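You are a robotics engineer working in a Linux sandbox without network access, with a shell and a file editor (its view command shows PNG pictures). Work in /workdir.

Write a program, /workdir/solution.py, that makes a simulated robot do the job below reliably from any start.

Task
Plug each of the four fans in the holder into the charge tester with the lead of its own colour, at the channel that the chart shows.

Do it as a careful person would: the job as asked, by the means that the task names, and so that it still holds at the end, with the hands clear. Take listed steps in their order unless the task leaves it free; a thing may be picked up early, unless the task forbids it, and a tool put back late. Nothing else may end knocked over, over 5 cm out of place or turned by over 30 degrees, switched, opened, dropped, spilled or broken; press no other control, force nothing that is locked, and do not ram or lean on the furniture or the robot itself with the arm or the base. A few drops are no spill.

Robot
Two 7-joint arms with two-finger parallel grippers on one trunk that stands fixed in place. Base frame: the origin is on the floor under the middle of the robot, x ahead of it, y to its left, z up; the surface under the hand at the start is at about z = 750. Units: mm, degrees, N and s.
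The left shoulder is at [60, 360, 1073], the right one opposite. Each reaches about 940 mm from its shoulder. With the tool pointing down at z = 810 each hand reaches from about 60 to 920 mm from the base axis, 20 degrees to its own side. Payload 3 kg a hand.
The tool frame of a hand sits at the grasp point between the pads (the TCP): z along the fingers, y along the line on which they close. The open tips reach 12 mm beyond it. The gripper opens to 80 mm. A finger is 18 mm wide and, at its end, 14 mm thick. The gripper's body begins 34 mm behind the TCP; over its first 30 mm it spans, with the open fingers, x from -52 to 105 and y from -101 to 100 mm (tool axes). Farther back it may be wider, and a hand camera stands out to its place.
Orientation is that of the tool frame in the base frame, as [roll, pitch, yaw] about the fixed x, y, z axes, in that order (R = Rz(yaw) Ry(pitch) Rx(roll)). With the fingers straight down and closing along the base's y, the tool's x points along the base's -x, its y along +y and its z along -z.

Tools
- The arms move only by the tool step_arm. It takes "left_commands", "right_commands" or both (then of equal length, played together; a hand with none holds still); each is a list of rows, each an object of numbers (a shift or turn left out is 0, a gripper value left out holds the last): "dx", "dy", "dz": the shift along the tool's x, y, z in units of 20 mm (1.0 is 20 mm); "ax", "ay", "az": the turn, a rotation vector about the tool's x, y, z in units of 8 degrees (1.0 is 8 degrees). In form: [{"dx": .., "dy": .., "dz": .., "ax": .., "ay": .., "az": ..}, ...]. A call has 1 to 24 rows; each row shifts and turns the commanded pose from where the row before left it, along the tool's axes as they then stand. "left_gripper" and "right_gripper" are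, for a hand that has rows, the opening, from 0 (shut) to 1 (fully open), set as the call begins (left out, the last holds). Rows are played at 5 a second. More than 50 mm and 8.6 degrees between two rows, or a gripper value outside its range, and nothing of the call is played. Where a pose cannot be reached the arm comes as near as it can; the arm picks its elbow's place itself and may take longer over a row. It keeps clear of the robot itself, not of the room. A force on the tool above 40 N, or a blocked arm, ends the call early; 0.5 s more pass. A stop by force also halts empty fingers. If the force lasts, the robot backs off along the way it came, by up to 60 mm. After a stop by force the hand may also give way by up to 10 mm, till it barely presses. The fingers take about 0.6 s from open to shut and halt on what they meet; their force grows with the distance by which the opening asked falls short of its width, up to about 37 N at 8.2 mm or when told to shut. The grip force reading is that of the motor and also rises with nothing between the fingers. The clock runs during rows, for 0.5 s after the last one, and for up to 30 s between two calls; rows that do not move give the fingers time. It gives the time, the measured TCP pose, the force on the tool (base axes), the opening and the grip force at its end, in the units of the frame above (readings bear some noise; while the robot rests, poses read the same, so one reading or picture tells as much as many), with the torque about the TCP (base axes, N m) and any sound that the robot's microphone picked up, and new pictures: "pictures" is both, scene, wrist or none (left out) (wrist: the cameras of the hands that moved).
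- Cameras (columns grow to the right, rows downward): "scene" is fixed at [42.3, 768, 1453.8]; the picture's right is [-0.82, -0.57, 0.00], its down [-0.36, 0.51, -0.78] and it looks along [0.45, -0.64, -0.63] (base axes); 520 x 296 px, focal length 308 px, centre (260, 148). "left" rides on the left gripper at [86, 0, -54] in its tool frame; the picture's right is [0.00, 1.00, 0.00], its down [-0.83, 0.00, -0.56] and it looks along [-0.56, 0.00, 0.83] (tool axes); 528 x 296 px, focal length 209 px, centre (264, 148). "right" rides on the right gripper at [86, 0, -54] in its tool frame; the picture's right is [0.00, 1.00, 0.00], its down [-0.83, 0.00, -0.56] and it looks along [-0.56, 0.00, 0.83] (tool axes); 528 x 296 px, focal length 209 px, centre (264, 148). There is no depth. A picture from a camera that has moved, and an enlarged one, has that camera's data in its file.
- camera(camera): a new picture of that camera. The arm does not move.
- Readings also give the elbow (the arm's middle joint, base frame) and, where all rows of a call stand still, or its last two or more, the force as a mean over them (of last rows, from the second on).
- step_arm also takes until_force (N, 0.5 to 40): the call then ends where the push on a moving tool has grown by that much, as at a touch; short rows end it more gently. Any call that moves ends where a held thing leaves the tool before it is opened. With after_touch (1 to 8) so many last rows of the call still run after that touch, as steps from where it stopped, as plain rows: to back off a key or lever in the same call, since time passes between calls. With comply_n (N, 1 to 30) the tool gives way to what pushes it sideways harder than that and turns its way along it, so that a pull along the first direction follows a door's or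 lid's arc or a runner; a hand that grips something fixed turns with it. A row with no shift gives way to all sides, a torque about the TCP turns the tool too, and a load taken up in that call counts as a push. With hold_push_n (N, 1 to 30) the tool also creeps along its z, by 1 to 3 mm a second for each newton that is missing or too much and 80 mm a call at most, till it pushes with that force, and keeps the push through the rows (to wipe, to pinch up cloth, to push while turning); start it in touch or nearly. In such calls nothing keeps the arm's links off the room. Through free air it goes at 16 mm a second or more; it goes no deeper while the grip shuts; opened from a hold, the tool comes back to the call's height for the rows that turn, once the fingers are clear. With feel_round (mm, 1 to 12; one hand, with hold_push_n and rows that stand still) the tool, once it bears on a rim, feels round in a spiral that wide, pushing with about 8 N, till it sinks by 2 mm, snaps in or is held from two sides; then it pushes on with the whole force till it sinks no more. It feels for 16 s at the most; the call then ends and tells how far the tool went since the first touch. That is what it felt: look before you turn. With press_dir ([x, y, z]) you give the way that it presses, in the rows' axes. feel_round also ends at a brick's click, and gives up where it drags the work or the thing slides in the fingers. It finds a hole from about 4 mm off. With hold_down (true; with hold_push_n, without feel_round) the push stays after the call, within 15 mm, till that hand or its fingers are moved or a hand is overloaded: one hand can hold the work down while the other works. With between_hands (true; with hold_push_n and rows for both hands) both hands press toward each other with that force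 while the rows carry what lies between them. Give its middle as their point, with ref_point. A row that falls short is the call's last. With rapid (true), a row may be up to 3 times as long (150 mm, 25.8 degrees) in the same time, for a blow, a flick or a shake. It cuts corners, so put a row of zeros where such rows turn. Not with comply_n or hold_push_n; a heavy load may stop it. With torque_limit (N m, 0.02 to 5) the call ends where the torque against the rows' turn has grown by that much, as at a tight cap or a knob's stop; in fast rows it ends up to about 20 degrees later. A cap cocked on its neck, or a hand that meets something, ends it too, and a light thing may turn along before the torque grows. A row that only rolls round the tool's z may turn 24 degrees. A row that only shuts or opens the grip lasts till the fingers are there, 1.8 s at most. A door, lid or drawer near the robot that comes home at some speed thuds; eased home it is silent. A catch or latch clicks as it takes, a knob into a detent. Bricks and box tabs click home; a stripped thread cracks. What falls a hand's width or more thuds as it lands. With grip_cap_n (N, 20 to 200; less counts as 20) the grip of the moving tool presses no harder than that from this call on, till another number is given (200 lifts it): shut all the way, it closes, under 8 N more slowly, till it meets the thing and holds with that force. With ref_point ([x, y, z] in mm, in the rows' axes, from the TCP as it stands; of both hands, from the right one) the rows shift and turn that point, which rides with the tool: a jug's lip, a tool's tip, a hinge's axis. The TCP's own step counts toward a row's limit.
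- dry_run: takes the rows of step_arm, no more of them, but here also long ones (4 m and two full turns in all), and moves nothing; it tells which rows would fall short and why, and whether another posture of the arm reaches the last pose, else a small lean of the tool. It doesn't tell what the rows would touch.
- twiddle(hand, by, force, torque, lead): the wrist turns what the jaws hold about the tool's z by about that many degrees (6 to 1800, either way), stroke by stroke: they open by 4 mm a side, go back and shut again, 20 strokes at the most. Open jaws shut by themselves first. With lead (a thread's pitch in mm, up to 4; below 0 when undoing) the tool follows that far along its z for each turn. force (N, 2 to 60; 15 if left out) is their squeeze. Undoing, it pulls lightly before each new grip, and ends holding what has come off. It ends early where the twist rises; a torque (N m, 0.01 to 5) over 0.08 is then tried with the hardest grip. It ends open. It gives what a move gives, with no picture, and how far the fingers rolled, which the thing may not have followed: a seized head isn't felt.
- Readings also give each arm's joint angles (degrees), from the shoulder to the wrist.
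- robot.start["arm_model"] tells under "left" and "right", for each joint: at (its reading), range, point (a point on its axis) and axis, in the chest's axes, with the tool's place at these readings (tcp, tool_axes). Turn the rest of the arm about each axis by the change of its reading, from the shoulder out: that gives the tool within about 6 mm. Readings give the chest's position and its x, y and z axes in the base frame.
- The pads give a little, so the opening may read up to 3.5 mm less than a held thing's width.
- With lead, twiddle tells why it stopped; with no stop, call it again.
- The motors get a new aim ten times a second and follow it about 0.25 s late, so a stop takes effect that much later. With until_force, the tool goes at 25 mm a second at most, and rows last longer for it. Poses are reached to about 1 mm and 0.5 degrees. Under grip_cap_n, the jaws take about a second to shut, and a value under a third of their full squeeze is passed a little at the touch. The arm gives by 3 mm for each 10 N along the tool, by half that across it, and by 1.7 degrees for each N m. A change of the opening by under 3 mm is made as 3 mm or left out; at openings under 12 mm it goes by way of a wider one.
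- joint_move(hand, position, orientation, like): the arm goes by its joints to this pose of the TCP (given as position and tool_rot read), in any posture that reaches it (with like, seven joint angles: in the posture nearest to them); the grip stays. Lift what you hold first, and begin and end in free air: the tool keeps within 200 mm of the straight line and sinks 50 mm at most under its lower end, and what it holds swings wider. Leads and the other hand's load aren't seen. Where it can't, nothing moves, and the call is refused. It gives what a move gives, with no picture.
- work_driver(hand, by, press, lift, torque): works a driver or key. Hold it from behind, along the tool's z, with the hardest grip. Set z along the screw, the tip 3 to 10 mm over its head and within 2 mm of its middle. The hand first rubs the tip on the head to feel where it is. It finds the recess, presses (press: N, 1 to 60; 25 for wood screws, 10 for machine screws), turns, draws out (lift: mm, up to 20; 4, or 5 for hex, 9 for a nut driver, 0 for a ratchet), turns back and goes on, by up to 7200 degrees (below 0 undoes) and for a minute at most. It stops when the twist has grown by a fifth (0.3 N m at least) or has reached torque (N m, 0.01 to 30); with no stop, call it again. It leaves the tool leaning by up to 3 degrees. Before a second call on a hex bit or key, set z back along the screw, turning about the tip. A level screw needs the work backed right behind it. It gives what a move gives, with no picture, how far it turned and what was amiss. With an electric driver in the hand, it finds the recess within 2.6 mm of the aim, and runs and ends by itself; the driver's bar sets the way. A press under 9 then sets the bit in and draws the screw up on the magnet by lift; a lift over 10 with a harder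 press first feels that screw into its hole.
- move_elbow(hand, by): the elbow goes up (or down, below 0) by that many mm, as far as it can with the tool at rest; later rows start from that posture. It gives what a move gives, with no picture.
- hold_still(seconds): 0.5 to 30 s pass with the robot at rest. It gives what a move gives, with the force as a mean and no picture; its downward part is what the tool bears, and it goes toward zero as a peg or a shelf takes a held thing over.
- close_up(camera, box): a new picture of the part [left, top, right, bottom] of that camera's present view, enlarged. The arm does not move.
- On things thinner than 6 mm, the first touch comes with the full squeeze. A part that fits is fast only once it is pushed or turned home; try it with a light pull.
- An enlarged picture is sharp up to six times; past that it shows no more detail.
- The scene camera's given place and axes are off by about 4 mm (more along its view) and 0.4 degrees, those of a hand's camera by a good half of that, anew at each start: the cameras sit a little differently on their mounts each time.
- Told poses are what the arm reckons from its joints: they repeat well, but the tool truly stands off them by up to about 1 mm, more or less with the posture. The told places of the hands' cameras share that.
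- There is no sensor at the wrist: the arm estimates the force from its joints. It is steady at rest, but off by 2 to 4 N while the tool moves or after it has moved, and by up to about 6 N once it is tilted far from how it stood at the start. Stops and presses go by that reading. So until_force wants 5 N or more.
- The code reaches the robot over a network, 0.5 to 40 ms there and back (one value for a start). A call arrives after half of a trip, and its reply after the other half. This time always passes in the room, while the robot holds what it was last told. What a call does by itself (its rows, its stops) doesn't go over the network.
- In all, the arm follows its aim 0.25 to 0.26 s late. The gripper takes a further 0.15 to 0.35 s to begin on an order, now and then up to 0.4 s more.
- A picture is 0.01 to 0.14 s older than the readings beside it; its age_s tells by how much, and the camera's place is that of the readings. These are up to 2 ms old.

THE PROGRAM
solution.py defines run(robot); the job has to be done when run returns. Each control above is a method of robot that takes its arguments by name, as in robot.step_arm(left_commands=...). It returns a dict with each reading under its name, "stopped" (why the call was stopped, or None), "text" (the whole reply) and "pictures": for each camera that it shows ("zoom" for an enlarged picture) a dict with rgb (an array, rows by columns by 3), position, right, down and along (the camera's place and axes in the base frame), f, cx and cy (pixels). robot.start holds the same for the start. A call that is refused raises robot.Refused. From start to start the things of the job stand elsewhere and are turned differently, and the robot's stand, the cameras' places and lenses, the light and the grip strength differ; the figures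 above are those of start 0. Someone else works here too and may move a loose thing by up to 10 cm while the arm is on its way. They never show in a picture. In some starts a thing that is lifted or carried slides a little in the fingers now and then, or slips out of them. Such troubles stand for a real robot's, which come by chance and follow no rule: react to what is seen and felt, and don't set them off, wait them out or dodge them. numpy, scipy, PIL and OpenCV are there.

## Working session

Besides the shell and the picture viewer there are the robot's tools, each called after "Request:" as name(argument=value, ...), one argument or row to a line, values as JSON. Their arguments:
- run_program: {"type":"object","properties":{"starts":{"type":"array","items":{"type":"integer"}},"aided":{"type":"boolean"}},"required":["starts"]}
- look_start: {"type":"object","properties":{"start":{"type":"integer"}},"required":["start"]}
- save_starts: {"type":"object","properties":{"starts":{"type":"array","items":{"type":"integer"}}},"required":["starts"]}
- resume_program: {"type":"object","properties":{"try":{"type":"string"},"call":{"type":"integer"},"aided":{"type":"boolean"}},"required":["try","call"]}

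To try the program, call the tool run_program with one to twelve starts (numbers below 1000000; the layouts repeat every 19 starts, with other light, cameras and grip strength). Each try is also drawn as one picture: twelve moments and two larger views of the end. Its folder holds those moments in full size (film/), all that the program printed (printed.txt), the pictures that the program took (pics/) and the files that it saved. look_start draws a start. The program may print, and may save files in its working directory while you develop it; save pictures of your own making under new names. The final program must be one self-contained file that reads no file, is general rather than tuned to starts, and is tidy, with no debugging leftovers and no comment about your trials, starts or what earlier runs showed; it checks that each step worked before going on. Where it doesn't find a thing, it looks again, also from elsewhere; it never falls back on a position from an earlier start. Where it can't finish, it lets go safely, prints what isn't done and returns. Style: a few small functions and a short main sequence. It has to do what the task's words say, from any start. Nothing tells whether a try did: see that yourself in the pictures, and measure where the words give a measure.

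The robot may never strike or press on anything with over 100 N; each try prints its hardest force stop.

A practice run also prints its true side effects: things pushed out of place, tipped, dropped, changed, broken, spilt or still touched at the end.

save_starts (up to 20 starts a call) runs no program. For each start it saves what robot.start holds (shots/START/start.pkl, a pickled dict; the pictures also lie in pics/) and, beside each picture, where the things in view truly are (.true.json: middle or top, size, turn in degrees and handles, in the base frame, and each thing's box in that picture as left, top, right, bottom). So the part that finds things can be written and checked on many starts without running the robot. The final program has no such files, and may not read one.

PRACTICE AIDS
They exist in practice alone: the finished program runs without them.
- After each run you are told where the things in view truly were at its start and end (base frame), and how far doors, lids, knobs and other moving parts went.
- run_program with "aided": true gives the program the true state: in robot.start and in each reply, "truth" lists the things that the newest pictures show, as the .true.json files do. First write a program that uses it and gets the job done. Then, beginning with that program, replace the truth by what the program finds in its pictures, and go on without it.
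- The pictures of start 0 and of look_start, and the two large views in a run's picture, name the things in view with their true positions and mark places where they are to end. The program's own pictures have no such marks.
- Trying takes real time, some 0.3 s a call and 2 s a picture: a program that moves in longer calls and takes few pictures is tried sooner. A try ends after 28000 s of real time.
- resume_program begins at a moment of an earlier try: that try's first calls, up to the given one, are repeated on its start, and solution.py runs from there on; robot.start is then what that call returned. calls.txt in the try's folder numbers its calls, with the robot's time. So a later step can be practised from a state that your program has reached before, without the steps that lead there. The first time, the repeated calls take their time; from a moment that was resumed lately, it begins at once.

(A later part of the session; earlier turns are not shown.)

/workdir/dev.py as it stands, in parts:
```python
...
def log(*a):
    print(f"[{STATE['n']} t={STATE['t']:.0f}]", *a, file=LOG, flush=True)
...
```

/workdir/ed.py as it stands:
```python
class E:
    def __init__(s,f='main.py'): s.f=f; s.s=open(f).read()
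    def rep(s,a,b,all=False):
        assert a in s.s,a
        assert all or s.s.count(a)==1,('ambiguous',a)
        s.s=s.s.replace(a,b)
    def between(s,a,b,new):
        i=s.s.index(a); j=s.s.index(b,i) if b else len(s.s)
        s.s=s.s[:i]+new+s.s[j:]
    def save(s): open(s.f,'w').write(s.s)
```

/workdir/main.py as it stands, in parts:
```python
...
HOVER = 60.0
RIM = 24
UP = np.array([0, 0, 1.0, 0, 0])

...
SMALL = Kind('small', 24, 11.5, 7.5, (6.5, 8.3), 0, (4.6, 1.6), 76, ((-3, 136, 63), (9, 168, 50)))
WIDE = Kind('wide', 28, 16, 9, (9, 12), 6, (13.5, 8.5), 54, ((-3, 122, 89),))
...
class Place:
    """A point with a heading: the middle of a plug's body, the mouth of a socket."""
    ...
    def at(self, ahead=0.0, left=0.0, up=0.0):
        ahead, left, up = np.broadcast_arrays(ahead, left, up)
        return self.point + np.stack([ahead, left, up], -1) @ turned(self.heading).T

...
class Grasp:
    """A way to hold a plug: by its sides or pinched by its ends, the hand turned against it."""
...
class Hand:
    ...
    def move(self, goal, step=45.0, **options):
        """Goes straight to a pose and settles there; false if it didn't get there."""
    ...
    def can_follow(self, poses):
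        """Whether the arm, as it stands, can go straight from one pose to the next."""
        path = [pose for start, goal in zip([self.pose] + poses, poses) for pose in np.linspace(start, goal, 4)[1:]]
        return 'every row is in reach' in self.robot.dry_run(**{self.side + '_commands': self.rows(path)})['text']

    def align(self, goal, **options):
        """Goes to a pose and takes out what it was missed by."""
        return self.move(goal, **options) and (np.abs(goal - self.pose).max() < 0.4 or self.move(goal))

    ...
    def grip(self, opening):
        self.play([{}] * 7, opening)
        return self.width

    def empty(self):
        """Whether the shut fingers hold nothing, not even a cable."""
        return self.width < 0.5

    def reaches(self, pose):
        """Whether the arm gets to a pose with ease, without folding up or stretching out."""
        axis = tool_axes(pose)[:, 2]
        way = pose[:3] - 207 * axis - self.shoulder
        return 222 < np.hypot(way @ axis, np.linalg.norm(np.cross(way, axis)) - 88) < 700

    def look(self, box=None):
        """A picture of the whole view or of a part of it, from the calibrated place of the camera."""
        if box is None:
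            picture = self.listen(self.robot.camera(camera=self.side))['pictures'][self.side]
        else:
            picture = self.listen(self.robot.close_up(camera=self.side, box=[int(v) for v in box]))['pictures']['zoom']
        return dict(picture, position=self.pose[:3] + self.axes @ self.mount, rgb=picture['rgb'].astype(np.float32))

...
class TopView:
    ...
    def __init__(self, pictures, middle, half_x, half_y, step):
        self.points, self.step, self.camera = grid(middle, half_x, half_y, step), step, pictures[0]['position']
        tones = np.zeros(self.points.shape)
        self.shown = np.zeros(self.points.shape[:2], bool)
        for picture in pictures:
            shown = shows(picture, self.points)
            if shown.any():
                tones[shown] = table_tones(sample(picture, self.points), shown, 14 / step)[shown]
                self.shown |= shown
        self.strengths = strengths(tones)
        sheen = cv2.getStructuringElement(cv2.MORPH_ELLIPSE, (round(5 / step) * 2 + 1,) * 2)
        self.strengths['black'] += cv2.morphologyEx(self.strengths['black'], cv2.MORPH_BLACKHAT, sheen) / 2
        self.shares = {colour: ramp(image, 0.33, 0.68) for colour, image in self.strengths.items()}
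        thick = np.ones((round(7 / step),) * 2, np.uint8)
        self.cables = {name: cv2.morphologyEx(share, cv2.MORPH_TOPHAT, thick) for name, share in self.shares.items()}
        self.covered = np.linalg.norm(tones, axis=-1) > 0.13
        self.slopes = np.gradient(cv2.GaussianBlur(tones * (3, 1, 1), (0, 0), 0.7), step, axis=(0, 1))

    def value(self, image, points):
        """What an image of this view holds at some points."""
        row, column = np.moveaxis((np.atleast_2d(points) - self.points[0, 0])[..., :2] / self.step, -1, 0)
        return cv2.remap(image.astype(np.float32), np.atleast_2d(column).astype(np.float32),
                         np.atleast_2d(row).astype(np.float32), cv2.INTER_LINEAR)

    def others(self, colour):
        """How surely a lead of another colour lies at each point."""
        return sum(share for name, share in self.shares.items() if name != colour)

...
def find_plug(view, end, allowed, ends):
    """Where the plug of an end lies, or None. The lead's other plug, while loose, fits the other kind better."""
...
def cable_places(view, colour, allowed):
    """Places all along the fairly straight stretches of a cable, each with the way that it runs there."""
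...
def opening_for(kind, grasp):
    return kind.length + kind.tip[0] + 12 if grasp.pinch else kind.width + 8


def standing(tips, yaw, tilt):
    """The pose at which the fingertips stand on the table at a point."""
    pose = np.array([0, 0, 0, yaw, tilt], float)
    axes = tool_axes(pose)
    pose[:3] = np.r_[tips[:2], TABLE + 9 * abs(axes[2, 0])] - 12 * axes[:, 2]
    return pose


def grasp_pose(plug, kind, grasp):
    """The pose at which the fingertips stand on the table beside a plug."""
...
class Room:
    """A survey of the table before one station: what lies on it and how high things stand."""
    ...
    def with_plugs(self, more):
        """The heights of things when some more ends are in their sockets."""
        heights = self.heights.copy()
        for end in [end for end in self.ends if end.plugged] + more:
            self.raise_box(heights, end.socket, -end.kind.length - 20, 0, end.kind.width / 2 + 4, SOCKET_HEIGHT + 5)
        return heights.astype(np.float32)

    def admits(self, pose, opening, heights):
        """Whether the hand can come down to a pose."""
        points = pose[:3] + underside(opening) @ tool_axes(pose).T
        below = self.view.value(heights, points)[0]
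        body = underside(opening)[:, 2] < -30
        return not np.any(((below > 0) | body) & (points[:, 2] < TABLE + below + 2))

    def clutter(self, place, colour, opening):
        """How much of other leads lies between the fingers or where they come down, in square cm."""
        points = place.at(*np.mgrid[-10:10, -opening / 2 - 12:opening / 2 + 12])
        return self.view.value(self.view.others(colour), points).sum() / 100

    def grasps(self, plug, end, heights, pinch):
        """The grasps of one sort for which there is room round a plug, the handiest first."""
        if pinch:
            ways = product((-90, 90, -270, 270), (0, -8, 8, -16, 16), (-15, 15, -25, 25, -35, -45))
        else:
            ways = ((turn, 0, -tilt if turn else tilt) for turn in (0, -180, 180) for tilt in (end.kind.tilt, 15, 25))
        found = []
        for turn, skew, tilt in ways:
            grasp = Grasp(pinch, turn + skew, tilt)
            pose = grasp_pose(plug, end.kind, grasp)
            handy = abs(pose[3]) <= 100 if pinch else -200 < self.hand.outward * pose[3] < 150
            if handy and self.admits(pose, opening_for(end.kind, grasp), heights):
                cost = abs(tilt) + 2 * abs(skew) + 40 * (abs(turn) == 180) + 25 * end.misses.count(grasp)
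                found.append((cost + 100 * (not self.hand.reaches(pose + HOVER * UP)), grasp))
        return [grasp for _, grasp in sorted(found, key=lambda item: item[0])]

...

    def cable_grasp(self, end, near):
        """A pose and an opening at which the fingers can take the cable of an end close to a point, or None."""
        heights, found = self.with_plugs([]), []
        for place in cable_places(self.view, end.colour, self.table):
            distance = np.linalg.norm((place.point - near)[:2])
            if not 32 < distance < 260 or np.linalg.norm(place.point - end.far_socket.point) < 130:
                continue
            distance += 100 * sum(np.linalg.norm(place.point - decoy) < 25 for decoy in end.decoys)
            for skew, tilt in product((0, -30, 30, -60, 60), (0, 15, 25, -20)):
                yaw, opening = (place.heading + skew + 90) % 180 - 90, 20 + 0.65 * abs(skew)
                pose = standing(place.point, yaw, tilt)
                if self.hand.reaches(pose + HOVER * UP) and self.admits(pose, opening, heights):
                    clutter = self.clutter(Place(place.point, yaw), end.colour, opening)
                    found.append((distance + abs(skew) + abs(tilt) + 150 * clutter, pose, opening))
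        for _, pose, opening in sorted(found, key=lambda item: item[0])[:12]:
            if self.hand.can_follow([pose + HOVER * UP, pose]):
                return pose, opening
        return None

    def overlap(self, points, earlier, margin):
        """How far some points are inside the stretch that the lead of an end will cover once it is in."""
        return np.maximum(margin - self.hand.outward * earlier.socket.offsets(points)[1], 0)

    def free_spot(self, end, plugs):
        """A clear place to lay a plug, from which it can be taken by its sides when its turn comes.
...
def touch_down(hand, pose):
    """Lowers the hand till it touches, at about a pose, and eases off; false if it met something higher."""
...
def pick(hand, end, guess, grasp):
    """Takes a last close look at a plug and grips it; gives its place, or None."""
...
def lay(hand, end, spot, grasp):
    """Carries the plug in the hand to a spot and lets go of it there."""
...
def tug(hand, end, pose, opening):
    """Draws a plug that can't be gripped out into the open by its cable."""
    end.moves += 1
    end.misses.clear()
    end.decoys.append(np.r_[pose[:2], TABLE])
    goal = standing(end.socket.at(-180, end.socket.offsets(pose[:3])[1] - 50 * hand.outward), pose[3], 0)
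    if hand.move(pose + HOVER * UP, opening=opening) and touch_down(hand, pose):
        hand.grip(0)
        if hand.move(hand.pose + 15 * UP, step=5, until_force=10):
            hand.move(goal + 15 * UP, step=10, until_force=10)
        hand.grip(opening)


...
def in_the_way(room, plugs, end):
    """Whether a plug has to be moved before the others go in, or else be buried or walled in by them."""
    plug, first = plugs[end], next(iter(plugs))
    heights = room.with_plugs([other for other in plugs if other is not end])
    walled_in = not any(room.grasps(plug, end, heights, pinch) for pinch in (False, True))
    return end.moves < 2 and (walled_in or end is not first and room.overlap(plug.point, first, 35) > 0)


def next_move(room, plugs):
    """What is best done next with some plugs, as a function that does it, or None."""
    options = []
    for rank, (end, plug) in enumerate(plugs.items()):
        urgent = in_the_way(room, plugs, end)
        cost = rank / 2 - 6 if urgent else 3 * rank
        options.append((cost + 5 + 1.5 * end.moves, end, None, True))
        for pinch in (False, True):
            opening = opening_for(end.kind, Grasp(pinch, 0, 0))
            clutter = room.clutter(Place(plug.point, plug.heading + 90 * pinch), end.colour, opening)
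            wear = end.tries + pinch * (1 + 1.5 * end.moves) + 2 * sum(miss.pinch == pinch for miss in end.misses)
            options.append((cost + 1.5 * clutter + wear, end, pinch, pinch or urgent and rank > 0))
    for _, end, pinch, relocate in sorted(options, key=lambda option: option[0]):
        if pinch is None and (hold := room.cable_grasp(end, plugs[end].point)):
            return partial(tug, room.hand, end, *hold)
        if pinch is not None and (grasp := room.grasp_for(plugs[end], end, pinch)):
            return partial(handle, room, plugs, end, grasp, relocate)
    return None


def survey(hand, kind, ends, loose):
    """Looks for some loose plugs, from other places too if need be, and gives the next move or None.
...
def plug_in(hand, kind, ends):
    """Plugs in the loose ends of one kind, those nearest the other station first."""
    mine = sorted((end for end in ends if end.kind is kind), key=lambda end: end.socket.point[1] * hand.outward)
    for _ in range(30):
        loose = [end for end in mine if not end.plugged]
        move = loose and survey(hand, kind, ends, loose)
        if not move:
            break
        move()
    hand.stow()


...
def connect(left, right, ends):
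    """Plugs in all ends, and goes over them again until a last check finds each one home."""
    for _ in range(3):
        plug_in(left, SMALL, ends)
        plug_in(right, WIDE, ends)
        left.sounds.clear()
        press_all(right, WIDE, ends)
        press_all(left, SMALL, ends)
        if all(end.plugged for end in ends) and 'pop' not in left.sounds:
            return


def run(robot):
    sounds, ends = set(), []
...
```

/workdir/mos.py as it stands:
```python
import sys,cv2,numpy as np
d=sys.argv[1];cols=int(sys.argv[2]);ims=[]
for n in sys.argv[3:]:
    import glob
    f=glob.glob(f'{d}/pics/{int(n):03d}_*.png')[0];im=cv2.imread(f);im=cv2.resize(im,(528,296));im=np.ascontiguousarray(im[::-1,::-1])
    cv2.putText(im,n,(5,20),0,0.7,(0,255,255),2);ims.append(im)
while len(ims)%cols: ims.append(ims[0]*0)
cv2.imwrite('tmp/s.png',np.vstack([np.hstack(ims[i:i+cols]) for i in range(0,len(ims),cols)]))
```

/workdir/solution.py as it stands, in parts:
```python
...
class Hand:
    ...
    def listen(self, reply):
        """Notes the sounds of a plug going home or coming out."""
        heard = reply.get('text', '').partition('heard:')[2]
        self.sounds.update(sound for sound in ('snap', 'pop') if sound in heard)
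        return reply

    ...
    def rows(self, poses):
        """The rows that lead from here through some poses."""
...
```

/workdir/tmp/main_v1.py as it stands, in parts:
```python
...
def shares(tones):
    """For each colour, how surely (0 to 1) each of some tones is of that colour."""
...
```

```bash
cd /workdir; grep -v "socket" runs/036_start3012/log.txt | cut -c1-330 | head -70; ls runs/036_start3012/pics | tr '\n' ' '
```

```text
[1 t=430]    . s l 7 [ 479.8  480.3 1100.1] [ 180.   -0. -180.] w 0.0 F [ 1.6 -1.   0.4] q [  6 -22 -21 136  -8  65  -9] {'left_gripper': 0.0}  
[2 t=430]    pic 2l [198 196 330 270]
[2 t=430] mount left [85.14, -0.05, -50.67]
[3 t=434]    . s r 7 [ 479.9 -480.  1099.8] [ 180.    0. -180.] w 0.0 F [ 0.8 -0.1  1.4] q [  6 -22 -20 136  -8  65  -9] {'right_gripper': 0.0}  
[4 t=434]    pic 4r [198 196 330 270]
[4 t=434] mount right [85.37, 0.57, -54.8]
[4 t=434] already small white
[4 t=434] already small pink
[4 t=434] already small purple
[4 t=434] already small black
[4 t=434] > plug_in (right, wide, (small white, wide white, small pink, wide pink, small purple, wide purple, small black, wide black)) 
[5 t=437]    . j r 0 [ 430.5 -200.3 1001.9] [-180.  -28.  180.] w 0.0 F [1.5 0.1 2.2] q [-65 -24  80 130  27  86  -2] {'hand': 'right', 'position': [430.0, -200.0, 1001.5], 'orientation': [180.0, -28.0, 180.0], 'like': [-72, -30, 80, 130, 28, 87, 0]}  
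[6 t=438]    . s r 3 [ 429.5 -199.6 1000.8] [-180.  -28.  180.] w 0.0 F [ 0.9 -0.1  2.2] q [-65 -24  79 130  28  86  -2] {'right_gripper': 0.0}  
[7 t=439]    . s r 3 [ 430.3 -200.1 1001.9] [ 180.  -28. -179.] w 0.0 F [ 0.9 -0.2  2. ] q [-64 -24  79 130  27  86  -3]   
[8 t=439]    pic 8r None
[9 t=439]    pic 9r [104  30 424 210]
[9 t=439]   find wide purple at [ 445. -262.  754.] h -90 err [-0.5 -0.2] 2.0 z [750.0, 759.0] tilt 90
[9 t=439]   find wide white at [ 424. -185.  754.] h -94 err [0.4 0.6] 1.0 z [750.0, 759.0] tilt 90
[9 t=439]   find wide black at [ 483. -198.  754.] h -75 err [-0.6  0.2] 1.0 z [750.0, 759.0] tilt 90
[9 t=439]   find wide pink at [ 333. -239.  754.] h -90 err [ 0.5 -0.1] 1.0 z [750.0, 759.0] tilt 90
[10 t=439] > tug (right, wide black, [ 472.1 -164.5  764.7  -16.9   25. ], 59.0) 
[11 t=448]    . s r 9 [ 471.5 -165.3  824.7] [-180.   25.  163.] w 59.1 F [0.7 2.4 0.3] q [-76 -41 123 146  80   9  -5] {'right_gripper': 0.7375}  
[11 t=448] > touch_down (right, [ 472.1 -164.5  764.7  -16.9   25. ]) 
[12 t=449]    . s r 3 [ 472.  -164.3  799.1] [-180.   25.  163.] w 59.1 F [1.5 2.9 1.6] q [-82 -44 130 142  88   8 -12]   
[13 t=451]    . s r 7 [ 471.7 -164.3  775. ] [180.  25. 163.] w 59.1 F [1.3 1.3 0.4] q [-84 -48 133 139  99   9 -20] {'until_force': 10}  
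[14 t=452]    . s r 3 [ 472.4 -164.5  775.1] [-180.   25.  163.] w 59.1 F [ 1.7  1.7 -0.4] q [-84 -48 133 139  99   8 -20]   
[15 t=455]    . s r 18 [ 472.3 -165.   767.1] [-180.   25.  163.] w 59.1 F [-0.1  1.3  1.7] q [-85 -49 134 138 101   8 -22] {'until_force': 5} stopped in row 14 (right hand): the force on the tool changed by as much as was asked; the commanded pose now lies on the row's line, as far along as  
[16 t=456]    . s r 3 [ 472.4 -164.1  767.6] [-180.   25.  163.] w 59.1 F [-0.3  2.1  0.3] q [-85 -49 134 138 101   8 -22]   
[16 t=456] < touch_down True
[17 t=459]    . s r 7 [ 472.6 -164.5  767.8] [180.  25. 163.] w 0.0 F [0.5 1.8 0.8] q [-85 -49 134 138 101   9 -22] {'right_gripper': 0.0}  
[18 t=460]    . s r 6 [ 472.4 -164.2  782.3] [-180.   25.  163.] w 0.0 F [0.  0.8 0.2] q [-84 -46 132 140  95   8 -18] {'until_force': 10}  
[19 t=467]    . s r 18 [ 329.9 -114.5  777.9] [-180.   -0.  163.] w 0.0 F [1.6 1.5 2.4] q [-70 -29 127 153  71  24   8] {'until_force': 10}  
[20 t=470]    . s r 7 [ 329.9 -114.5  777.9] [-180.   -0.  163.] w 59.1 F [1.4 1.5 2.3] q [-70 -29 127 153  71  24   8] {'right_gripper': 0.7375}  
[20 t=470] < tug None
[21 t=471]    . s r 5 [ 330.1 -115.1  869.7] [180.  -0. 163.] w 59.1 F [ 2.7 -1.2  0.4] q [-30 -24  82 159  47  33  26]   
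[22 t=473]    . j r 0 [ 430.3 -200.  1001.2] [-180.  -28. -180.] w 59.1 F [0.8 0.2 0.8] q [-65 -25  79 130  28  86  -2] {'hand': 'right', 'position': [430.0, -200.0, 1001.5], 'orientation': [180.0, -28.0, 180.0], 'like': [-72, -30, 80, 130, 28, 87, 0]}  
[23 t=475]    . s r 3 [ 429.5 -199.8 1001.5] [-180.  -28.  180.] w 0.0 F [0.9 0.1 1. ] q [-65 -24  80 130  27  86  -2] {'right_gripper': 0.0}  
[24 t=476]    . s r 3 [ 430.2 -200.2 1001.4] [ 180.  -28. -180.] w 0.0 F [1.  0.7 1.1] q [-65 -24  80 130  27  86  -2]   
[25 t=476]    pic 25r None
[26 t=476]    pic 26r [104  30 424 210]
[26 t=476]   find wide purple at [ 445. -262.  754.] h -94 err [-0.5 -0.2] -2.0 z [750.0, 759.0] tilt 90
[26 t=476]   find wide white at [ 423. -185.  754.] h -94 err [ 0.5 -0.3] 1.0 z [750.0, 759.0] tilt 90
[26 t=476]   find wide black at [ 490. -203.  754.] h -68 err [ 0.9 -0.6] -2.0 z [750.0, 759.0] tilt 90
[26 t=476]   find wide pink at [ 333. -239.  754.] h -90 err [ 0.5 -0.1] 1.0 z [750.0, 759.0] tilt 90
[27 t=476] > tug (right, wide black, [ 455.6 -135.5  764.7  -29.7   25. ], 39.5) 
[28 t=484]    . s r 10 [ 456.  -135.3  825. ] [180.  25. 150.] w 40.0 F [1.  0.3 0.7] q [-63 -53 115 145  70  23  24] {'right_gripper': 0.49375}  
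[28 t=484] > touch_down (right, [ 455.6 -135.5  764.7  -29.7   25. ]) 
[29 t=485]    . s r 3 [ 455.8 -136.1  799.5] [180.  25. 150.] w 40.0 F [0.5 0.3 0.7] q [-67 -54 120 143  75  20  22]   
[30 t=487]    . s r 7 [ 455.4 -134.7  774.7] [180.  25. 150.] w 40.0 F [3.2 0.4 0. ] q [-70 -56 125 141  79  18  20] {'until_force': 10}  
[31 t=488]    . s r 3 [ 456.5 -135.3  774.8] [180.  25. 151.] w 40.0 F [ 2.   1.3 -0.2] q [-71 -56 125 141  80  18  18]   
[32 t=492]    . s r 18 [ 455.1 -136.   767.2] [-180.   25.  150.] w 40.0 F [2.7 1.2 2.6] q [-71 -57 126 140  80  18  20] {'until_force': 5} stopped in row 13 (right hand): the force on the tool changed by as much as was asked; the commanded pose now lies on the row's line, as far along as  
[33 t=493]    . s r 3 [ 455.3 -135.7  767.7] [-180.   25.  150.] w 40.0 F [2.4 0.2 2.2] q [-72 -56 126 140  80  18  19]   
[33 t=493] < touch_down True
[34 t=495]    . s r 7 [ 455.4 -135.7  768.2] [-180.   25.  150.] w 0.3 F [2.3 0.  2.6] q [-72 -56 126 140  80  18  19] {'right_gripper': 0.0}  
[35 t=497]    . s r 6 [ 455.3 -135.9  783. ] [-180.   25.  150.] w 0.6 F [-1.1  1.3 -0.4] q [-69 -55 124 142  78  19  20] {'until_force': 10}  
[36 t=503]    . s r 16 [330.3 -84.7 777.4] [-180.    0.  150.] w 0.3 F [0.8 1.8 1.1] q [-61 -38 121 149  76  33  23] {'until_force': 10}  
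[37 t=505]    . s r 7 [330.2 -85.4 776.9] [-180.    0.  150.] w 39.5 F [0.5 2.  0.8] q [-61 -38 121 149  76  33  23] {'right_gripper': 0.49375}  
[37 t=505] < tug None
[38 t=507]    . s r 5 [329.2 -85.1 870.1] [-180.    0.  150.] w 39.5 F [ 1.8  0.7 -0.5] q [-35 -32  90 155  55  40  37]   
[39 t=509]    . j r 0 [ 430.6 -200.6 1001.3] [ 180.  -28. -180.] w 39.5 F [0.9 0.2 1.1] q [-65 -24  80 130  28  86  -2] {'hand': 'right', 'position': [430.0, -200.0, 1001.5], 'orientation': [180.0, -28.0, 180.0], 'like': [-72, -30, 80, 130, 28, 87, 0]}  
[40 t=510]    . s r 3 [ 429.7 -199.5 1002.1] [-180.  -28.  180.] w 0.0 F [1.1 0.1 0.1] q [-65 -25  79 130  27  86  -2] {'right_gripper': 0.0}  
[41 t=511]    . s r 3 [ 429.4 -199.4 1001.2] [-180.  -28.  180.] w 0.0 F [ 1.1 -0.1  0.6] q [-65 -25  80 130  27  86  -2]   
[42 t=511]    pic 42r None
[43 t=511]    pic 43r [104  30 424 210]
[43 t=511]   find wide purple at [ 445. -247.  754.] h -98 err [-0.6  0.4] -1.0 z [750.0, 759.0] tilt 90
[43 t=511]   find wide white at [ 423. -185.  754.] h -94 err [ 0.5 -0.3] 0.0 z [750.0, 759.0] tilt 90
[43 t=511]   find wide black at [ 391. -129.  754.] h -19 err [-0.2 -1.8] 2.0 z [750.0, 759.0] tilt 89
[43 t=511]   find wide pink at [ 332. -237.  754.] h -90 err [ 0.5 -1.1] 2.0 z [750.0, 759.0] tilt 90
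[44 t=511] > pick (right, wide purple, P([ 445. -247.  754.] -98), Grasp(pinch=True, turn=90, tilt=15)) 
[45 t=520]    . s r 8 [ 443.4 -251.1  823.4] [180.  15. 172.] w 49.6 F [1.4 1.2 1.3] q [-87 -26 122 154  83  11 -34] {'right_gripper': 0.6125}  
260_zoom.json 260_zoom.png 263_zoom.json 263_zoom.png 267_right.json 267_right.png 268_zoom.json 268_zoom.png 285_right.json 285_right.png 286_zoom.json 286_zoom.png 304_right.json 304_right.png 305_zoom.json 305_zoom.png 308_zoom.json 308_zoom.png 328_right.json 328_right.png 329_zoom.json 329_zoom.png 
```

```bash
cd /workdir; python3 - <<'EOF'
import re,glob,collections,numpy as np
D=collections.defaultdict(list)
for f in sorted(glob.glob('runs/02[6-9]*/log.txt')+glob.glob('runs/03[036]*/log.txt')):
    cur=None
    for l in open(f):
        m=re.search(r'> touch_down \((\w+), \[(.*)\]\)',l)
        if m: cur=(m[1],[float(x) for x in m[2].split()]);continue
        if cur and "'until_force': 5}" in l:
            z=float(re.search(r'\[\s*\S+\s+\S+\s+([\d.]+)\s*\]',l.split('. s ')[1])[1]);w=float(re.search(r' w (\S+)',l)[1])
            D[(round(cur[1][4]),cur[0])].append(z-cur[1][2]);cur=None
for k in sorted(D): print(k,len(D[k]),np.percentile(D[k],[0,25,50,75,100]).round(1))
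EOF
```

```text
(-35, 'left') 2 [0.1 1.3 2.4 3.6 4.8]
(-25, 'left') 15 [0.2 0.6 0.9 1.2 3.5]
(-15, 'left') 44 [-0.3  1.5  2.1  2.4  3.8]
(-15, 'right') 46 [2.5 3.  3.4 4.  6.9]
(0, 'left') 6 [0.4 1.8 3.  3.8 9.2]
(0, 'right') 2 [1.3 3.1 4.9 6.7 8.5]
(5, 'left') 33 [0.1 4.8 5.1 5.4 8. ]
(5, 'right') 8 [3.9 4.3 4.6 5.  6. ]
(6, 'right') 16 [0.1 0.3 0.4 0.8 2.5]
(8, 'right') 2 [5.9 5.9 5.9 5.9 5.9]
(15, 'left') 56 [-0.1  1.8  2.2  2.5  7.6]
(15, 'right') 54 [-0.2  1.5  2.1  2.9  6.1]
(25, 'left') 5 [0.4 1.7 5.4 6.1 7.5]
(25, 'right') 24 [0.1 0.7 1.3 2.1 4.9]
```

```bash
cd /workdir; python3 mos.py runs/035_start3012 3 503 520 548 563 581 656 672 688 705 732 761 788
```

```text
(no output)
```

View /workdir/tmp/s.png

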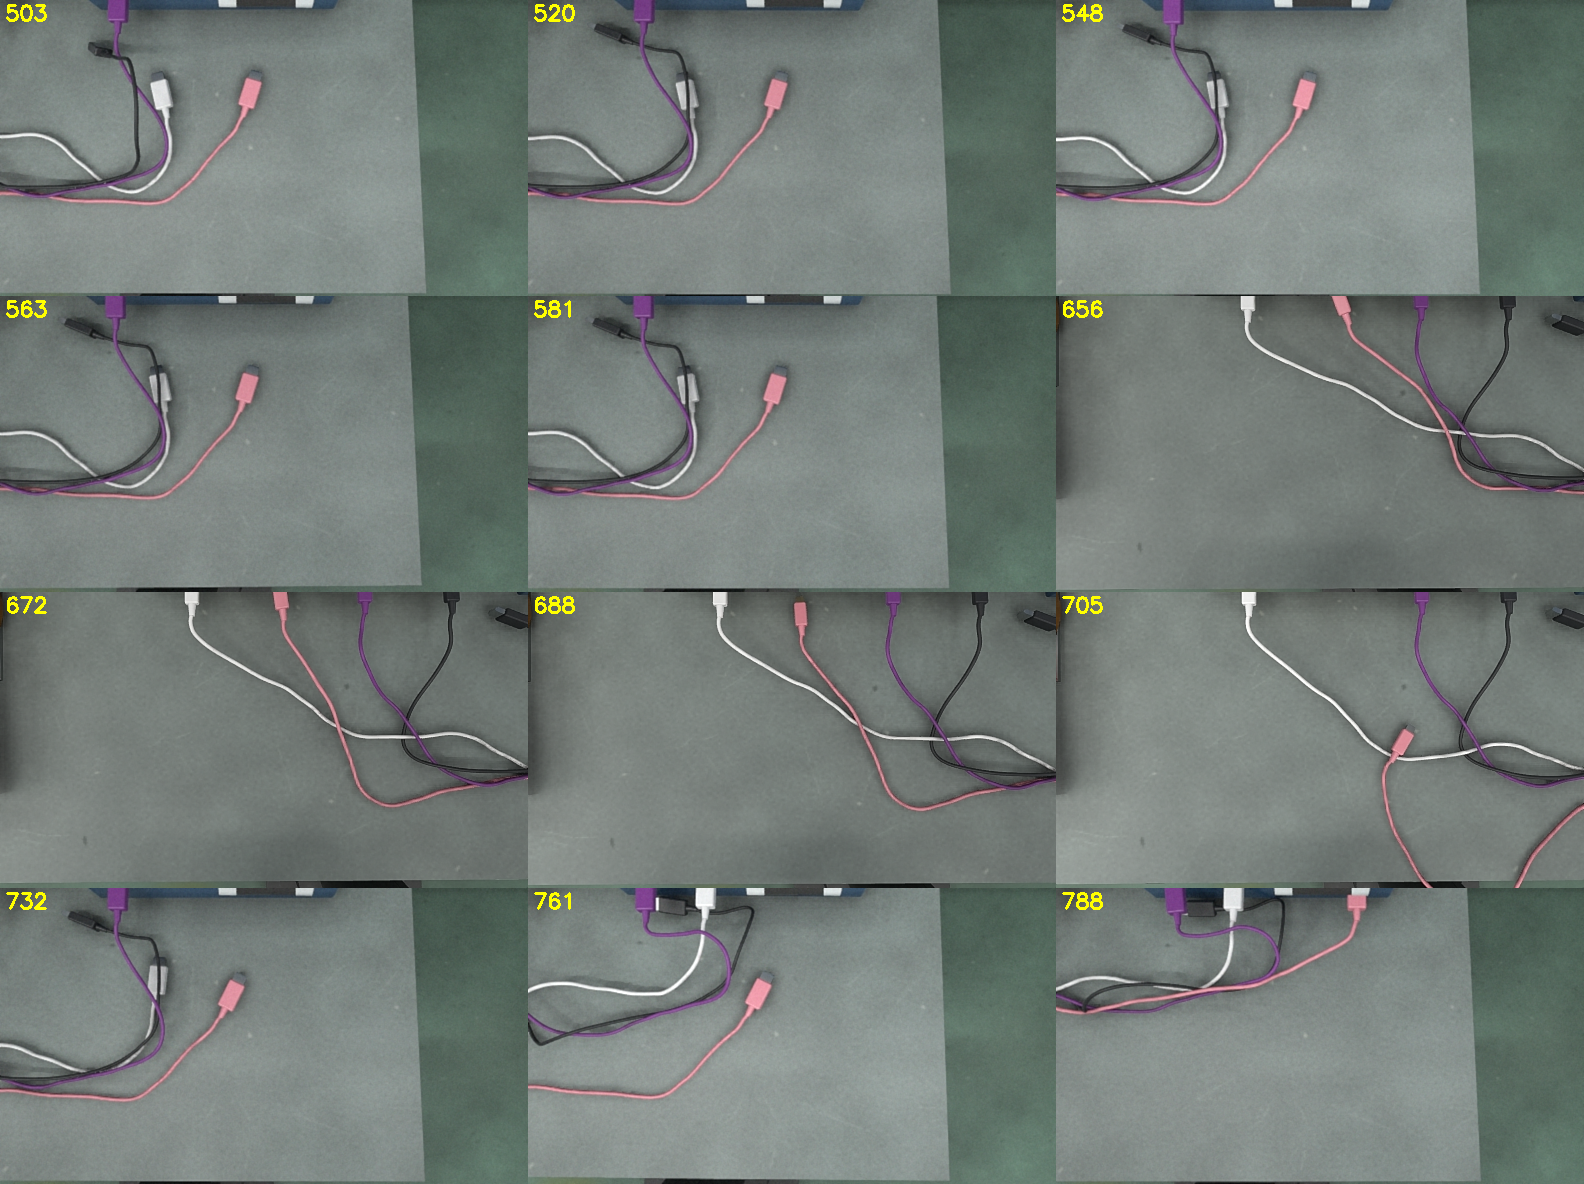

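```bash
cd /workdir; cp exp.py exp_look.py; cat > exp.py <<'EOF'

def experiment(left, right, ends):
    hand = right
    for tilt, skew, shift, ease, force in VARIANTS:
        room = Room(hand, ends, WIDE)
        places = cable_places(room.view, 'pink', room.table)
        place = min(places, key=lambda p: np.linalg.norm(p.point[:2] - (345, -120)))
        yaw, opening = (place.heading + skew + 90) % 180 - 90, 20 + 0.65 * abs(skew)
        pose = standing(Place(place.point, yaw).at(shift), yaw, tilt)
        if not hand.can_follow([pose + HOVER * UP, pose]):
            log('RESULT', tilt, skew, shift, ease, force, 'unreachable', pose); continue
        hand.move(pose + HOVER * UP, opening=opening)
        hand.move(pose + 35 * UP); hand.align(pose + 10 * UP, step=5, until_force=10)
        hand.move(pose - 4 * UP, step=0.8, until_force=force); dz = hand.pose[2] - pose[2]; f = hand.reply['right_force']
        if ease: hand.move(hand.pose + ease * UP)
        w0 = hand.grip(0)
        hand.move(hand.pose + 15 * UP, step=5, until_force=10); w1 = hand.width
        hand.look([176, 170, 352, 268])
        hand.move(hand.pose - 10 * UP, step=5)
        log('RESULT', tilt, skew, shift, ease, force, 'yaw %.0f dz %.1f' % (yaw, dz), f, 'w', w0, w1)
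        hand.grip(opening)
VARIANTS = [(0, 0, 0, 1, 5), (15, 30, 0, 1, 5), (25, 60, 0, 1, 5), (25, -60, 0, 1, 5), (25, 60, 0, 0, 10), (25, -60, 0, 0, 10), (25, 60, 6, 0, 10), (25, -60, 6, 0, 10),
            (25, 60, 6, 1, 5), (25, -60, 6, 1, 5), (25, 30, 0, 1, 5), (25, 30, 0, 0, 10), (25, 30, 6, 0, 10), (15, 60, 0, 1, 5), (15, 60, 0, 0, 10), (15, -60, 4, 0, 10)]
EOF
EXP=1 SOCK=510,290 python3 mk.py 1
```

```text
['small white', 'small pink', 'small purple', 'small black']
```

Request:
resume_program(
  try="035_start3012",
  call=220,
  aided=true,
)

```text
start 3012: the program ran to its end; ended at 854 s after 270 calls; force stops 4, the hardest at 40 N; side effects: none; picture: runs/037_start3012/film.png
truly, at the start (base frame, mm): white lead middle [444.0, 72.0, 752.0]; wide white plug middle [423.0, -191.0, 754.0], turned 173.0 degrees; pink lead middle [327.0, 4.0, 752.0]; small pink plug middle [319.0, 268.0, 754.0], turned 2.0 degrees; wide pink plug middle [334.0, -263.0, 754.0], turned -178.0 degrees; purple lead middle [446.0, -3.0, 754.0]; wide purple plug middle [445.0, -267.0, 754.0], turned 179.0 degrees; black lead middle [452.0, 56.0, 756.0]; wide black plug middle [484.0, -206.0, 754.0], turned -175.0 degrees; pink test fan middle [598.0, 214.0, 804.0], turned -180.0 degrees; purple test fan middle [598.0, 138.0, 804.0], turned -180.0 degrees; white test fan middle [598.0, 290.0, 804.0], turned -180.0 degrees; black test fan middle [598.0, 62.0, 804.0], turned -180.0 degrees; wiring chart middle [810.0, -23.0, 883.0], turned -91.0 degrees
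truly, at the end (base frame, mm): white lead middle [419.0, 77.0, 761.0]; small white plug middle [499.0, 289.0, 796.0], turned -86.0 degrees; wide white plug middle [429.0, -189.0, 754.0], turned 180.0 degrees; pink lead middle [363.0, 45.0, 760.0]; small pink plug middle [501.0, 214.0, 796.0], turned -90.0 degrees; wide pink plug middle [384.0, -167.0, 754.0], turned -131.0 degrees; purple lead middle [430.0, -14.0, 761.0]; small purple plug middle [502.0, 139.0, 797.0], turned -91.0 degrees; wide purple plug middle [445.0, -267.0, 754.0], turned 178.0 degrees; black lead middle [423.0, 17.0, 765.0]; small black plug middle [502.0, 62.0, 797.0], turned -90.0 degrees; wide black plug middle [484.0, -203.0, 754.0], turned -166.0 degrees; red tape gun middle [459.0, 524.0, 779.0], turned 10.0 degrees; black test fan middle [598.0, 62.0, 804.0], turned 180.0 degrees; white test fan middle [597.0, 290.0, 804.0], turned -180.0 degrees; purple test fan middle [598.0, 138.0, 804.0], turned 180.0 degrees
dev abort
```

```bash
cd /workdir; grep RESULT runs/037_start3012/log.txt; tail -3 runs/037_start3012/log.txt | cut -c1-200
```

```text
[18 t=456] RESULT 0 0 0 1 5 yaw 89 dz 0.5 [1.6, 1.4, 2.8] w 2.5 2.5
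[35 t=482] RESULT 15 30 0 1 5 yaw -61 dz 0.1 [1.7, 0.1, 0.4] w 1.7 1.7
[52 t=508] RESULT 25 60 0 1 5 yaw -26 dz 0.0 [0.4, 0.1, 1.2] w 0.6 0.6
[71 t=540] RESULT 25 -60 0 1 5 yaw 49 dz 17.0 [1.5, 0.5, 0.8] w 0.0 0.0
[87 t=565] RESULT 25 60 0 0 10 yaw -11 dz 0.0 [1.3, 1.1, 1.4] w 1.4 1.1
[104 t=593] RESULT 25 -60 0 0 10 yaw 76 dz 0.3 [1.8, 1.2, 1.2] w 1.1 1.1
[119 t=619] RESULT 25 60 6 0 10 yaw -24 dz 0.1 [2.4, -0.8, -0.2] w 1.4 1.4
[135 t=644] RESULT 25 -60 6 0 10 yaw 83 dz 0.1 [0.8, 0.8, 1.3] w 0.0 0.0
[153 t=673] RESULT 25 60 6 1 5 yaw -18 dz 0.4 [1.8, 1.9, 1.0] w 0.6 0.6
[171 t=701] RESULT 25 -60 6 1 5 yaw 82 dz 0.2 [1.6, -0.3, 0.3] w 0.6 0.6
[189 t=729] RESULT 25 30 0 1 5 yaw -44 dz 0.0 [2.0, 1.3, -0.1] w 1.4 1.4
[205 t=752] RESULT 25 30 0 0 10 yaw -31 dz -0.1 [0.4, 0.7, 8.7] w 22.4 35.3
[221 t=776] RESULT 25 30 6 0 10 yaw -25 dz 0.0 [0.5, 0.1, 1.2] w 1.4 1.4
[238 t=802] RESULT 15 60 0 1 5 yaw 17 dz 0.4 [1.4, 1.0, 0.9] w 1.7 1.7
[253 t=826] RESULT 15 60 0 0 10 yaw 38 dz 0.3 [-1.3, 1.1, 0.4] w 1.7 1.7
[269 t=852] RESULT 15 -60 4 0 10 yaw -35 dz 0.1 [2.3, 1.1, 2.3] w 1.7 1.7
RuntimeError: dev abort

[270 t=854] cpu 12.303821339999999
```

```bash
cd /workdir; cat > exp.py <<'EOF'

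def experiment(left, right, ends):
    hand = right
    room = Room(hand, ends, WIDE)
    hand.grip(40)
    for tilt in (27, 29, 31, 33, 35):
        pose = standing(np.array([400, -330.]), 10, tilt)
        pose = standing(np.array([390, -290.]), 10, tilt)
        ok = hand.can_follow([pose + HOVER * UP, pose])
        if ok:
            hand.move(pose + HOVER * UP); touch_down(hand, pose)
            log('RESULT', tilt, 'dz', hand.pose[2] - pose[2] - 1); hand.move(pose + HOVER * UP)
        else: log('RESULT', tilt, 'unreachable')
    room = Room(hand, ends, WIDE)
    end = next(e for e in ends if e.kind is WIDE and e.colour == 'black')
    plug = find_plug(room.view, end, room.table, ends)
    for tilt in (25, 27, 29, 30, 31):
        for skew in (0, -8, -16):
            g = Grasp(True, 90 + skew, tilt); pose = grasp_pose(plug, WIDE, g)
            log('RESULT', tilt, skew, room.admits(pose, opening_for(WIDE, g), room.with_plugs([])), hand.can_follow([pose + HOVER * UP, pose]))
    g = Grasp(True, 82, 29)
    p = pick(hand, end, plug, g)
    log('RESULT pick', p, hand.width, hand.pose)
    if p: lay(hand, end, room.free_spot(end, {end: plug}), g)
    Room(hand, ends, WIDE)
EOF
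EXP=1 SOCK=510,290 python3 mk.py 3
```

```text
['small white', 'small pink', 'small purple', 'small black']
```

Request:
resume_program(
  try="035_start3012",
  call=220,
  aided=true,
)

```text
start 3012: the program ran to its end; ended at 537 s after 86 calls; force stops 1, the hardest at 40 N; side effects: none; picture: runs/038_start3012/film.png
truly, at the start (base frame, mm): white lead middle [444.0, 72.0, 752.0]; wide white plug middle [423.0, -191.0, 754.0], turned 173.0 degrees; pink lead middle [327.0, 4.0, 752.0]; small pink plug middle [319.0, 268.0, 754.0], turned 2.0 degrees; wide pink plug middle [334.0, -263.0, 754.0], turned -178.0 degrees; purple lead middle [446.0, -3.0, 754.0]; wide purple plug middle [445.0, -267.0, 754.0], turned 179.0 degrees; black lead middle [452.0, 56.0, 756.0]; wide black plug middle [484.0, -206.0, 754.0], turned -175.0 degrees; pink test fan middle [598.0, 214.0, 804.0], turned -180.0 degrees; purple test fan middle [598.0, 138.0, 804.0], turned -180.0 degrees; white test fan middle [598.0, 290.0, 804.0], turned -180.0 degrees; black test fan middle [598.0, 62.0, 804.0], turned -180.0 degrees; wiring chart middle [810.0, -23.0, 883.0], turned -91.0 degrees
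truly, at the end (base frame, mm): white lead middle [419.0, 77.0, 761.0]; small white plug middle [499.0, 289.0, 796.0], turned -86.0 degrees; wide white plug middle [423.0, -189.0, 754.0], turned 175.0 degrees; pink lead middle [372.0, 21.0, 761.0]; small pink plug middle [502.0, 215.0, 796.0], turned -90.0 degrees; wide pink plug middle [333.0, -241.0, 754.0], turned 178.0 degrees; purple lead middle [430.0, -14.0, 761.0]; small purple plug middle [502.0, 139.0, 797.0], turned -91.0 degrees; wide purple plug middle [445.0, -267.0, 754.0], turned 178.0 degrees; black lead middle [398.0, 18.0, 762.0]; small black plug middle [502.0, 62.0, 797.0], turned -90.0 degrees; wide black plug middle [372.0, -210.0, 754.0], turned 174.0 degrees; red tape gun middle [459.0, 524.0, 779.0], turned 10.0 degrees; white test fan middle [597.0, 290.0, 804.0], turned -180.0 degrees; black test fan middle [598.0, 62.0, 804.0], turned 180.0 degrees; shipping label middle [680.0, 670.0, 825.0], turned -90.0 degrees
dev abort
```

```bash
cd /workdir; grep RESULT runs/038_start3012/log.txt; grep -A22 "> pick" runs/038_start3012/log.txt | cut -c1-200
```

```text
[16 t=452] RESULT 27 dz 0.22200721208366758
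[23 t=462] RESULT 29 dz 0.24127693211028145
[31 t=474] RESULT 31 dz 0.07864971738410986
[38 t=484] RESULT 33 dz 0.33420186951957476
[45 t=494] RESULT 35 dz 0.207987541372745
[52 t=501] RESULT 25 0 False True
[53 t=501] RESULT 25 -8 False True
[54 t=501] RESULT 25 -16 False True
[55 t=501] RESULT 27 0 False True
[56 t=501] RESULT 27 -8 False True
[57 t=501] RESULT 27 -16 True True
[58 t=501] RESULT 29 0 True True
[59 t=501] RESULT 29 -8 True True
[60 t=501] RESULT 29 -16 True True
[61 t=501] RESULT 30 0 True True
[62 t=501] RESULT 30 -8 True True
[63 t=501] RESULT 30 -16 True True
[64 t=501] RESULT 31 0 True True
[65 t=501] RESULT 31 -8 True True
[66 t=501] RESULT 31 -16 True True
[73 t=518] RESULT pick Place(point=array([ 482.5, -198. ,  754.5]), heading=np.int64(-75)) 36.1 [ 477.7 -202.5  767.1    6.7   29.1]
[66 t=501] > pick (right, wide black, P([ 483. -198.  754.] -75), Grasp(pinch=True, turn=82, tilt=29)) 
[67 t=507]    . s r 10 [ 478.  -204.1  825.2] [-180.   29. -173.] w 49.3 F [0.5 1.5 0.8] q [-90 -32 128 142 130   9 -89] {'right_gripper': 0.6125}  
[68 t=507]    pic 68r [126.  32. 419. 197.]
[68 t=507]   fit 0.86 at [ 482.5 -198.   754.5] h -75 err [-0.7 -0.2] 1.0 z [750.0, 759.0] tilt 90
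[68 t=507] > touch_down (right, [ 478.  -203.   764.9    7.    29. ]) 
[69 t=510]    . s r 3 [ 478.8 -203.3  799.6] [-180.   29. -173.] w 49.3 F [ 0.5  1.2 -0.5] q [-91 -38 128 140 135  13 -91]   
[70 t=512]    . s r 7 [ 478.1 -203.3  774.7] [ 180.   29. -173.] w 49.3 F [-0.4  0.6  0.6] q [-91 -43 130 140 138  17 -90] {'until_force': 10}  
[71 t=515]    . s r 17 [ 478.1 -203.   766.4] [ 180.   29. -174.] w 49.3 F [-0.4  0.7  3.8] q [-92 -45 131 139 140  18 -90] {'until_force': 5} stopped in row 14 (right hand): the force on the tool cha
[72 t=516]    . s r 3 [ 478.  -202.7  766.6] [-180.   29. -173.] w 49.3 F [-0.4  1.7  2.4] q [-91 -45 131 139 140  17 -90]   
[72 t=516] < touch_down True
[73 t=518]    . s r 7 [ 477.7 -202.5  767.1] [-180.   29. -173.] w 36.1 F [-0.3  1.9  3.6] q [-91 -45 131 139 140  17 -90] {'right_gripper': 0.0}  
[73 t=518] < pick P([ 482.5 -198.   754.5] -75)
[73 t=518] RESULT pick Place(point=array([ 482.5, -198. ,  754.5]), heading=np.int64(-75)) 36.1 [ 477.7 -202.5  767.1    6.7   29.1]
[73 t=518] > lay (right, wide black, P([ 368. -196.  754.] -91), Grasp(pinch=True, turn=82, tilt=29)) 
[74 t=520]    . s r 5 [ 477.6 -203.   803. ] [ 180.   29. -173.] w 36.1 F [0.9 1.5 1.1] q [-90 -37 128 141 134  13 -89]   
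[75 t=522]    . s r 10 [ 368.6 -199.9  803. ] [180.  10. 171.] w 36.1 F [0.2 1.3 2. ] q [-92 -16 140 161  69   2 -11]   
[75 t=522] > touch_down (right, [ 368.6 -200.6  763.3   -9.     9.7]) 
[76 t=524]    . s r 3 [ 368.6 -200.7  797.8] [-180.    9.  171.] w 36.1 F [0.4 1.4 1.1] q [-93 -18 141 160  70   3 -12]   
[77 t=526]    . s r 7 [ 368.7 -201.   773.7] [180.  10. 171.] w 36.1 F [1.2 1.  2.7] q [-90 -27 140 155  94   9 -32] {'until_force': 10}  
[78 t=528]    . s r 18 [ 369.  -201.2  770.9] [-180.   10.  171.] w 36.1 F [0.8 1.6 1.6] q [-87 -29 137 154  95  10 -31] {'until_force': 5} stopped in row 7 (right hand): the force on the tool changed
[79 t=529]    . s r 3 [ 368.7 -200.9  771.7] [180.  10. 171.] w 36.1 F [0.2 2.  1.3] q [-87 -29 137 154  96  11 -32]   
[79 t=529] < touch_down False
[80 t=531]    . s r 7 [ 368.7 -200.9  771.7] [180.  10. 171.] w 49.0 F [0.1 1.8 1.4] q [-87 -29 137 154  96  11 -32] {'right_gripper': 0.6125}  
```

```bash
cd /workdir; python3 - <<'EOF'
from ed import E
e=E()
e.rep("(-15, 15, -25, 25, -35, -45))","(-15, 15, -25, 25, 30, -35, -45))")
e.rep("return self.width < 0.5","return self.width < 0.2")
# top view: all leads at once
e.rep('''        thick = np.ones((round(7 / step),) * 2, np.uint8)
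''','''        self.leads = sum(self.shares.values())
        thick = np.ones((round(7 / step),) * 2, np.uint8)
''')
e.rep("cv2.remap(image.astype(np.float32), np.atleast_2d(column)","cv2.remap(np.asarray(image, np.float32), np.atleast_2d(column)")
e.rep("return sum(share for name, share in self.shares.items() if name != colour)","return self.leads - self.shares[colour]")
e.between("    def cable_grasp(self, end, near):","    def overlap(self",'''    def footing(self, place, tilt):
        """The opening at which the fingertips come down on the barest table round a place, and its cost."""
        def cost(opening):
            half = 10 - EDGE_SHIFT * abs(tilt)
            ahead, left = np.mgrid[-half:half, opening / 2 - 2:opening / 2 + 15]
            return opening + 5 * self.view.value(self.view.leads, place.at(ahead, [[[-1]], [[1]]] * left)).sum()

        return min((cost(opening), opening) for opening in (16, 26, 40, 56))

    def cable_grasp(self, end, near):
        """A pose and an opening at which the fingers can take the cable of an end close to a point, or None."""
        heights, found = self.with_plugs([]), []
        for place in cable_places(self.view, end.colour, self.table):
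            distance = np.linalg.norm((place.point - near)[:2])
            if not 32 < distance < 260 or np.linalg.norm(place.point - end.far_socket.point) < 130:
                continue
            distance += 100 * sum(np.linalg.norm(place.point - decoy) < 25 for decoy in end.decoys)
            for skew, tilt in product((0, -30, 30, -45, 45, -60, 60), (0, 15, 25, -20)):
                foot = Place(place.point, (place.heading + skew + 90) % 180 - 90)
                pose = standing(foot.at(EDGE_SHIFT * tilt), foot.heading, tilt)
                if self.hand.reaches(pose + HOVER * UP) and self.admits(pose, 56, heights):
                    cost, opening = self.footing(foot, tilt)
                    cost += distance + abs(skew) + abs(tilt) + 100 * self.clutter(foot, end.colour, opening)
                    found.append((cost, pose, opening))
        for _, pose, opening in sorted(found, key=lambda item: item[0])[:12]:
            if self.hand.can_follow([pose + HOVER * UP, pose]):
                return pose, opening
        return None

''')
e.rep("""            ahead, left = np.mgrid[-half:half, opening / 2 - 2:opening / 2 + 15]
            return opening + 5 * self.view.value(self.view.leads, place.at(ahead, [[[-1]], [[1]]] * left)).sum()
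""","""            ahead, left = np.mgrid[-half:half, opening / 2 - 2:opening / 2 + 15]
            points = np.vstack([place.at(ahead, left), place.at(ahead, -left)])
            return opening + 5 * self.view.value(self.view.leads, points).sum()
""")
e.rep('''"""The opening at which the fingertips come down on the barest table round a place, and its cost."""''','''"""The cost and the opening with which the fingertips come down on the barest table round a place."""''')
e.rep("RIM = 24\n","EDGE_SHIFT = 0.18    # for each degree of tilt: from the middle of a fingertip to its part nearest the table\nRIM = 24\n")
e.rep('''        if hand.move(hand.pose + 15 * UP, step=5, until_force=10):
            hand.move(goal''','''        if not hand.empty() and hand.move(hand.pose + 15 * UP, step=5, until_force=10):
            hand.move(goal''')
e.rep("    return end.moves < 2 and (walled_in or end is not first and room.overlap(plug.point, first, 35) > 0)",
"""    buried = end is not first and room.overlap(plug.point, first, 35) > 0
    return walled_in and end.moves < 4 or buried and end.moves < 2""")
e.rep('''        cost = rank / 2 - 6 if urgent else 3 * rank
''','''        cost = rank / 2 - 12 if urgent else 3 * rank
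''')
e.rep('''    """Plugs in the loose ends of one kind, those nearest the other station first."""''','''    """Plugs in the loose ends of one kind, those nearest the other station first, unless a plug pops out."""''')
e.rep("        move = loose and survey(hand, kind, ends, loose)","        move = loose and 'pop' not in hand.sounds and survey(hand, kind, ends, loose)")
e.rep('''    for _ in range(3):
        plug_in(left, SMALL, ends)''','''    for _ in range(5):
        plug_in(left, SMALL, ends)''')
e.rep('''and 'pop' not in left.sounds:
            return
''','''and 'pop' not in left.sounds:
            return
        for end in ends:
            end.moves = 0
''')
e.save()
EOF
awk 'length > 120' main.py; grep -h "HEARD" runs/0[23]*/log.txt | sed -E 's/.*HEARD //' | sed -E 's/[0-9.]+//g' | sort | uniq -c | sort -rn | head; grep -l "HEARD.*pop" runs/0[23]*/log.txt
```

```text
    303 ['heard: snap']
      1 ['heard: pop']
runs/026_start20/log.txt
```

```bash
cd /workdir; python3 - <<'EOF'
from ed import E
e=E()
e.rep("""        return 'every row is in reach' in self.robot.dry_run(**{self.side + '_commands': self.rows(path)})['text']
""","""        reply = self.listen(self.robot.dry_run(**{self.side + '_commands': self.rows(path)}))
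        return 'every row is in reach' in reply['text']
""")
e.save()
EOF
SOCK=510,290 python3 mk.py 30; sed -i 's/(-15, 15, -25, 25, 30, -35, -45)/(-15, 15, -25, 25, -35, -45)/' solution.py; grep -n "25, -35" solution.py
```

```text
['small white', 'small pink', 'small purple', 'small black']
784:            ways = product((-90, 90, -270, 270), (0, -8, 8, -16, 16), (-15, 15, -25, 25, -35, -45))
```

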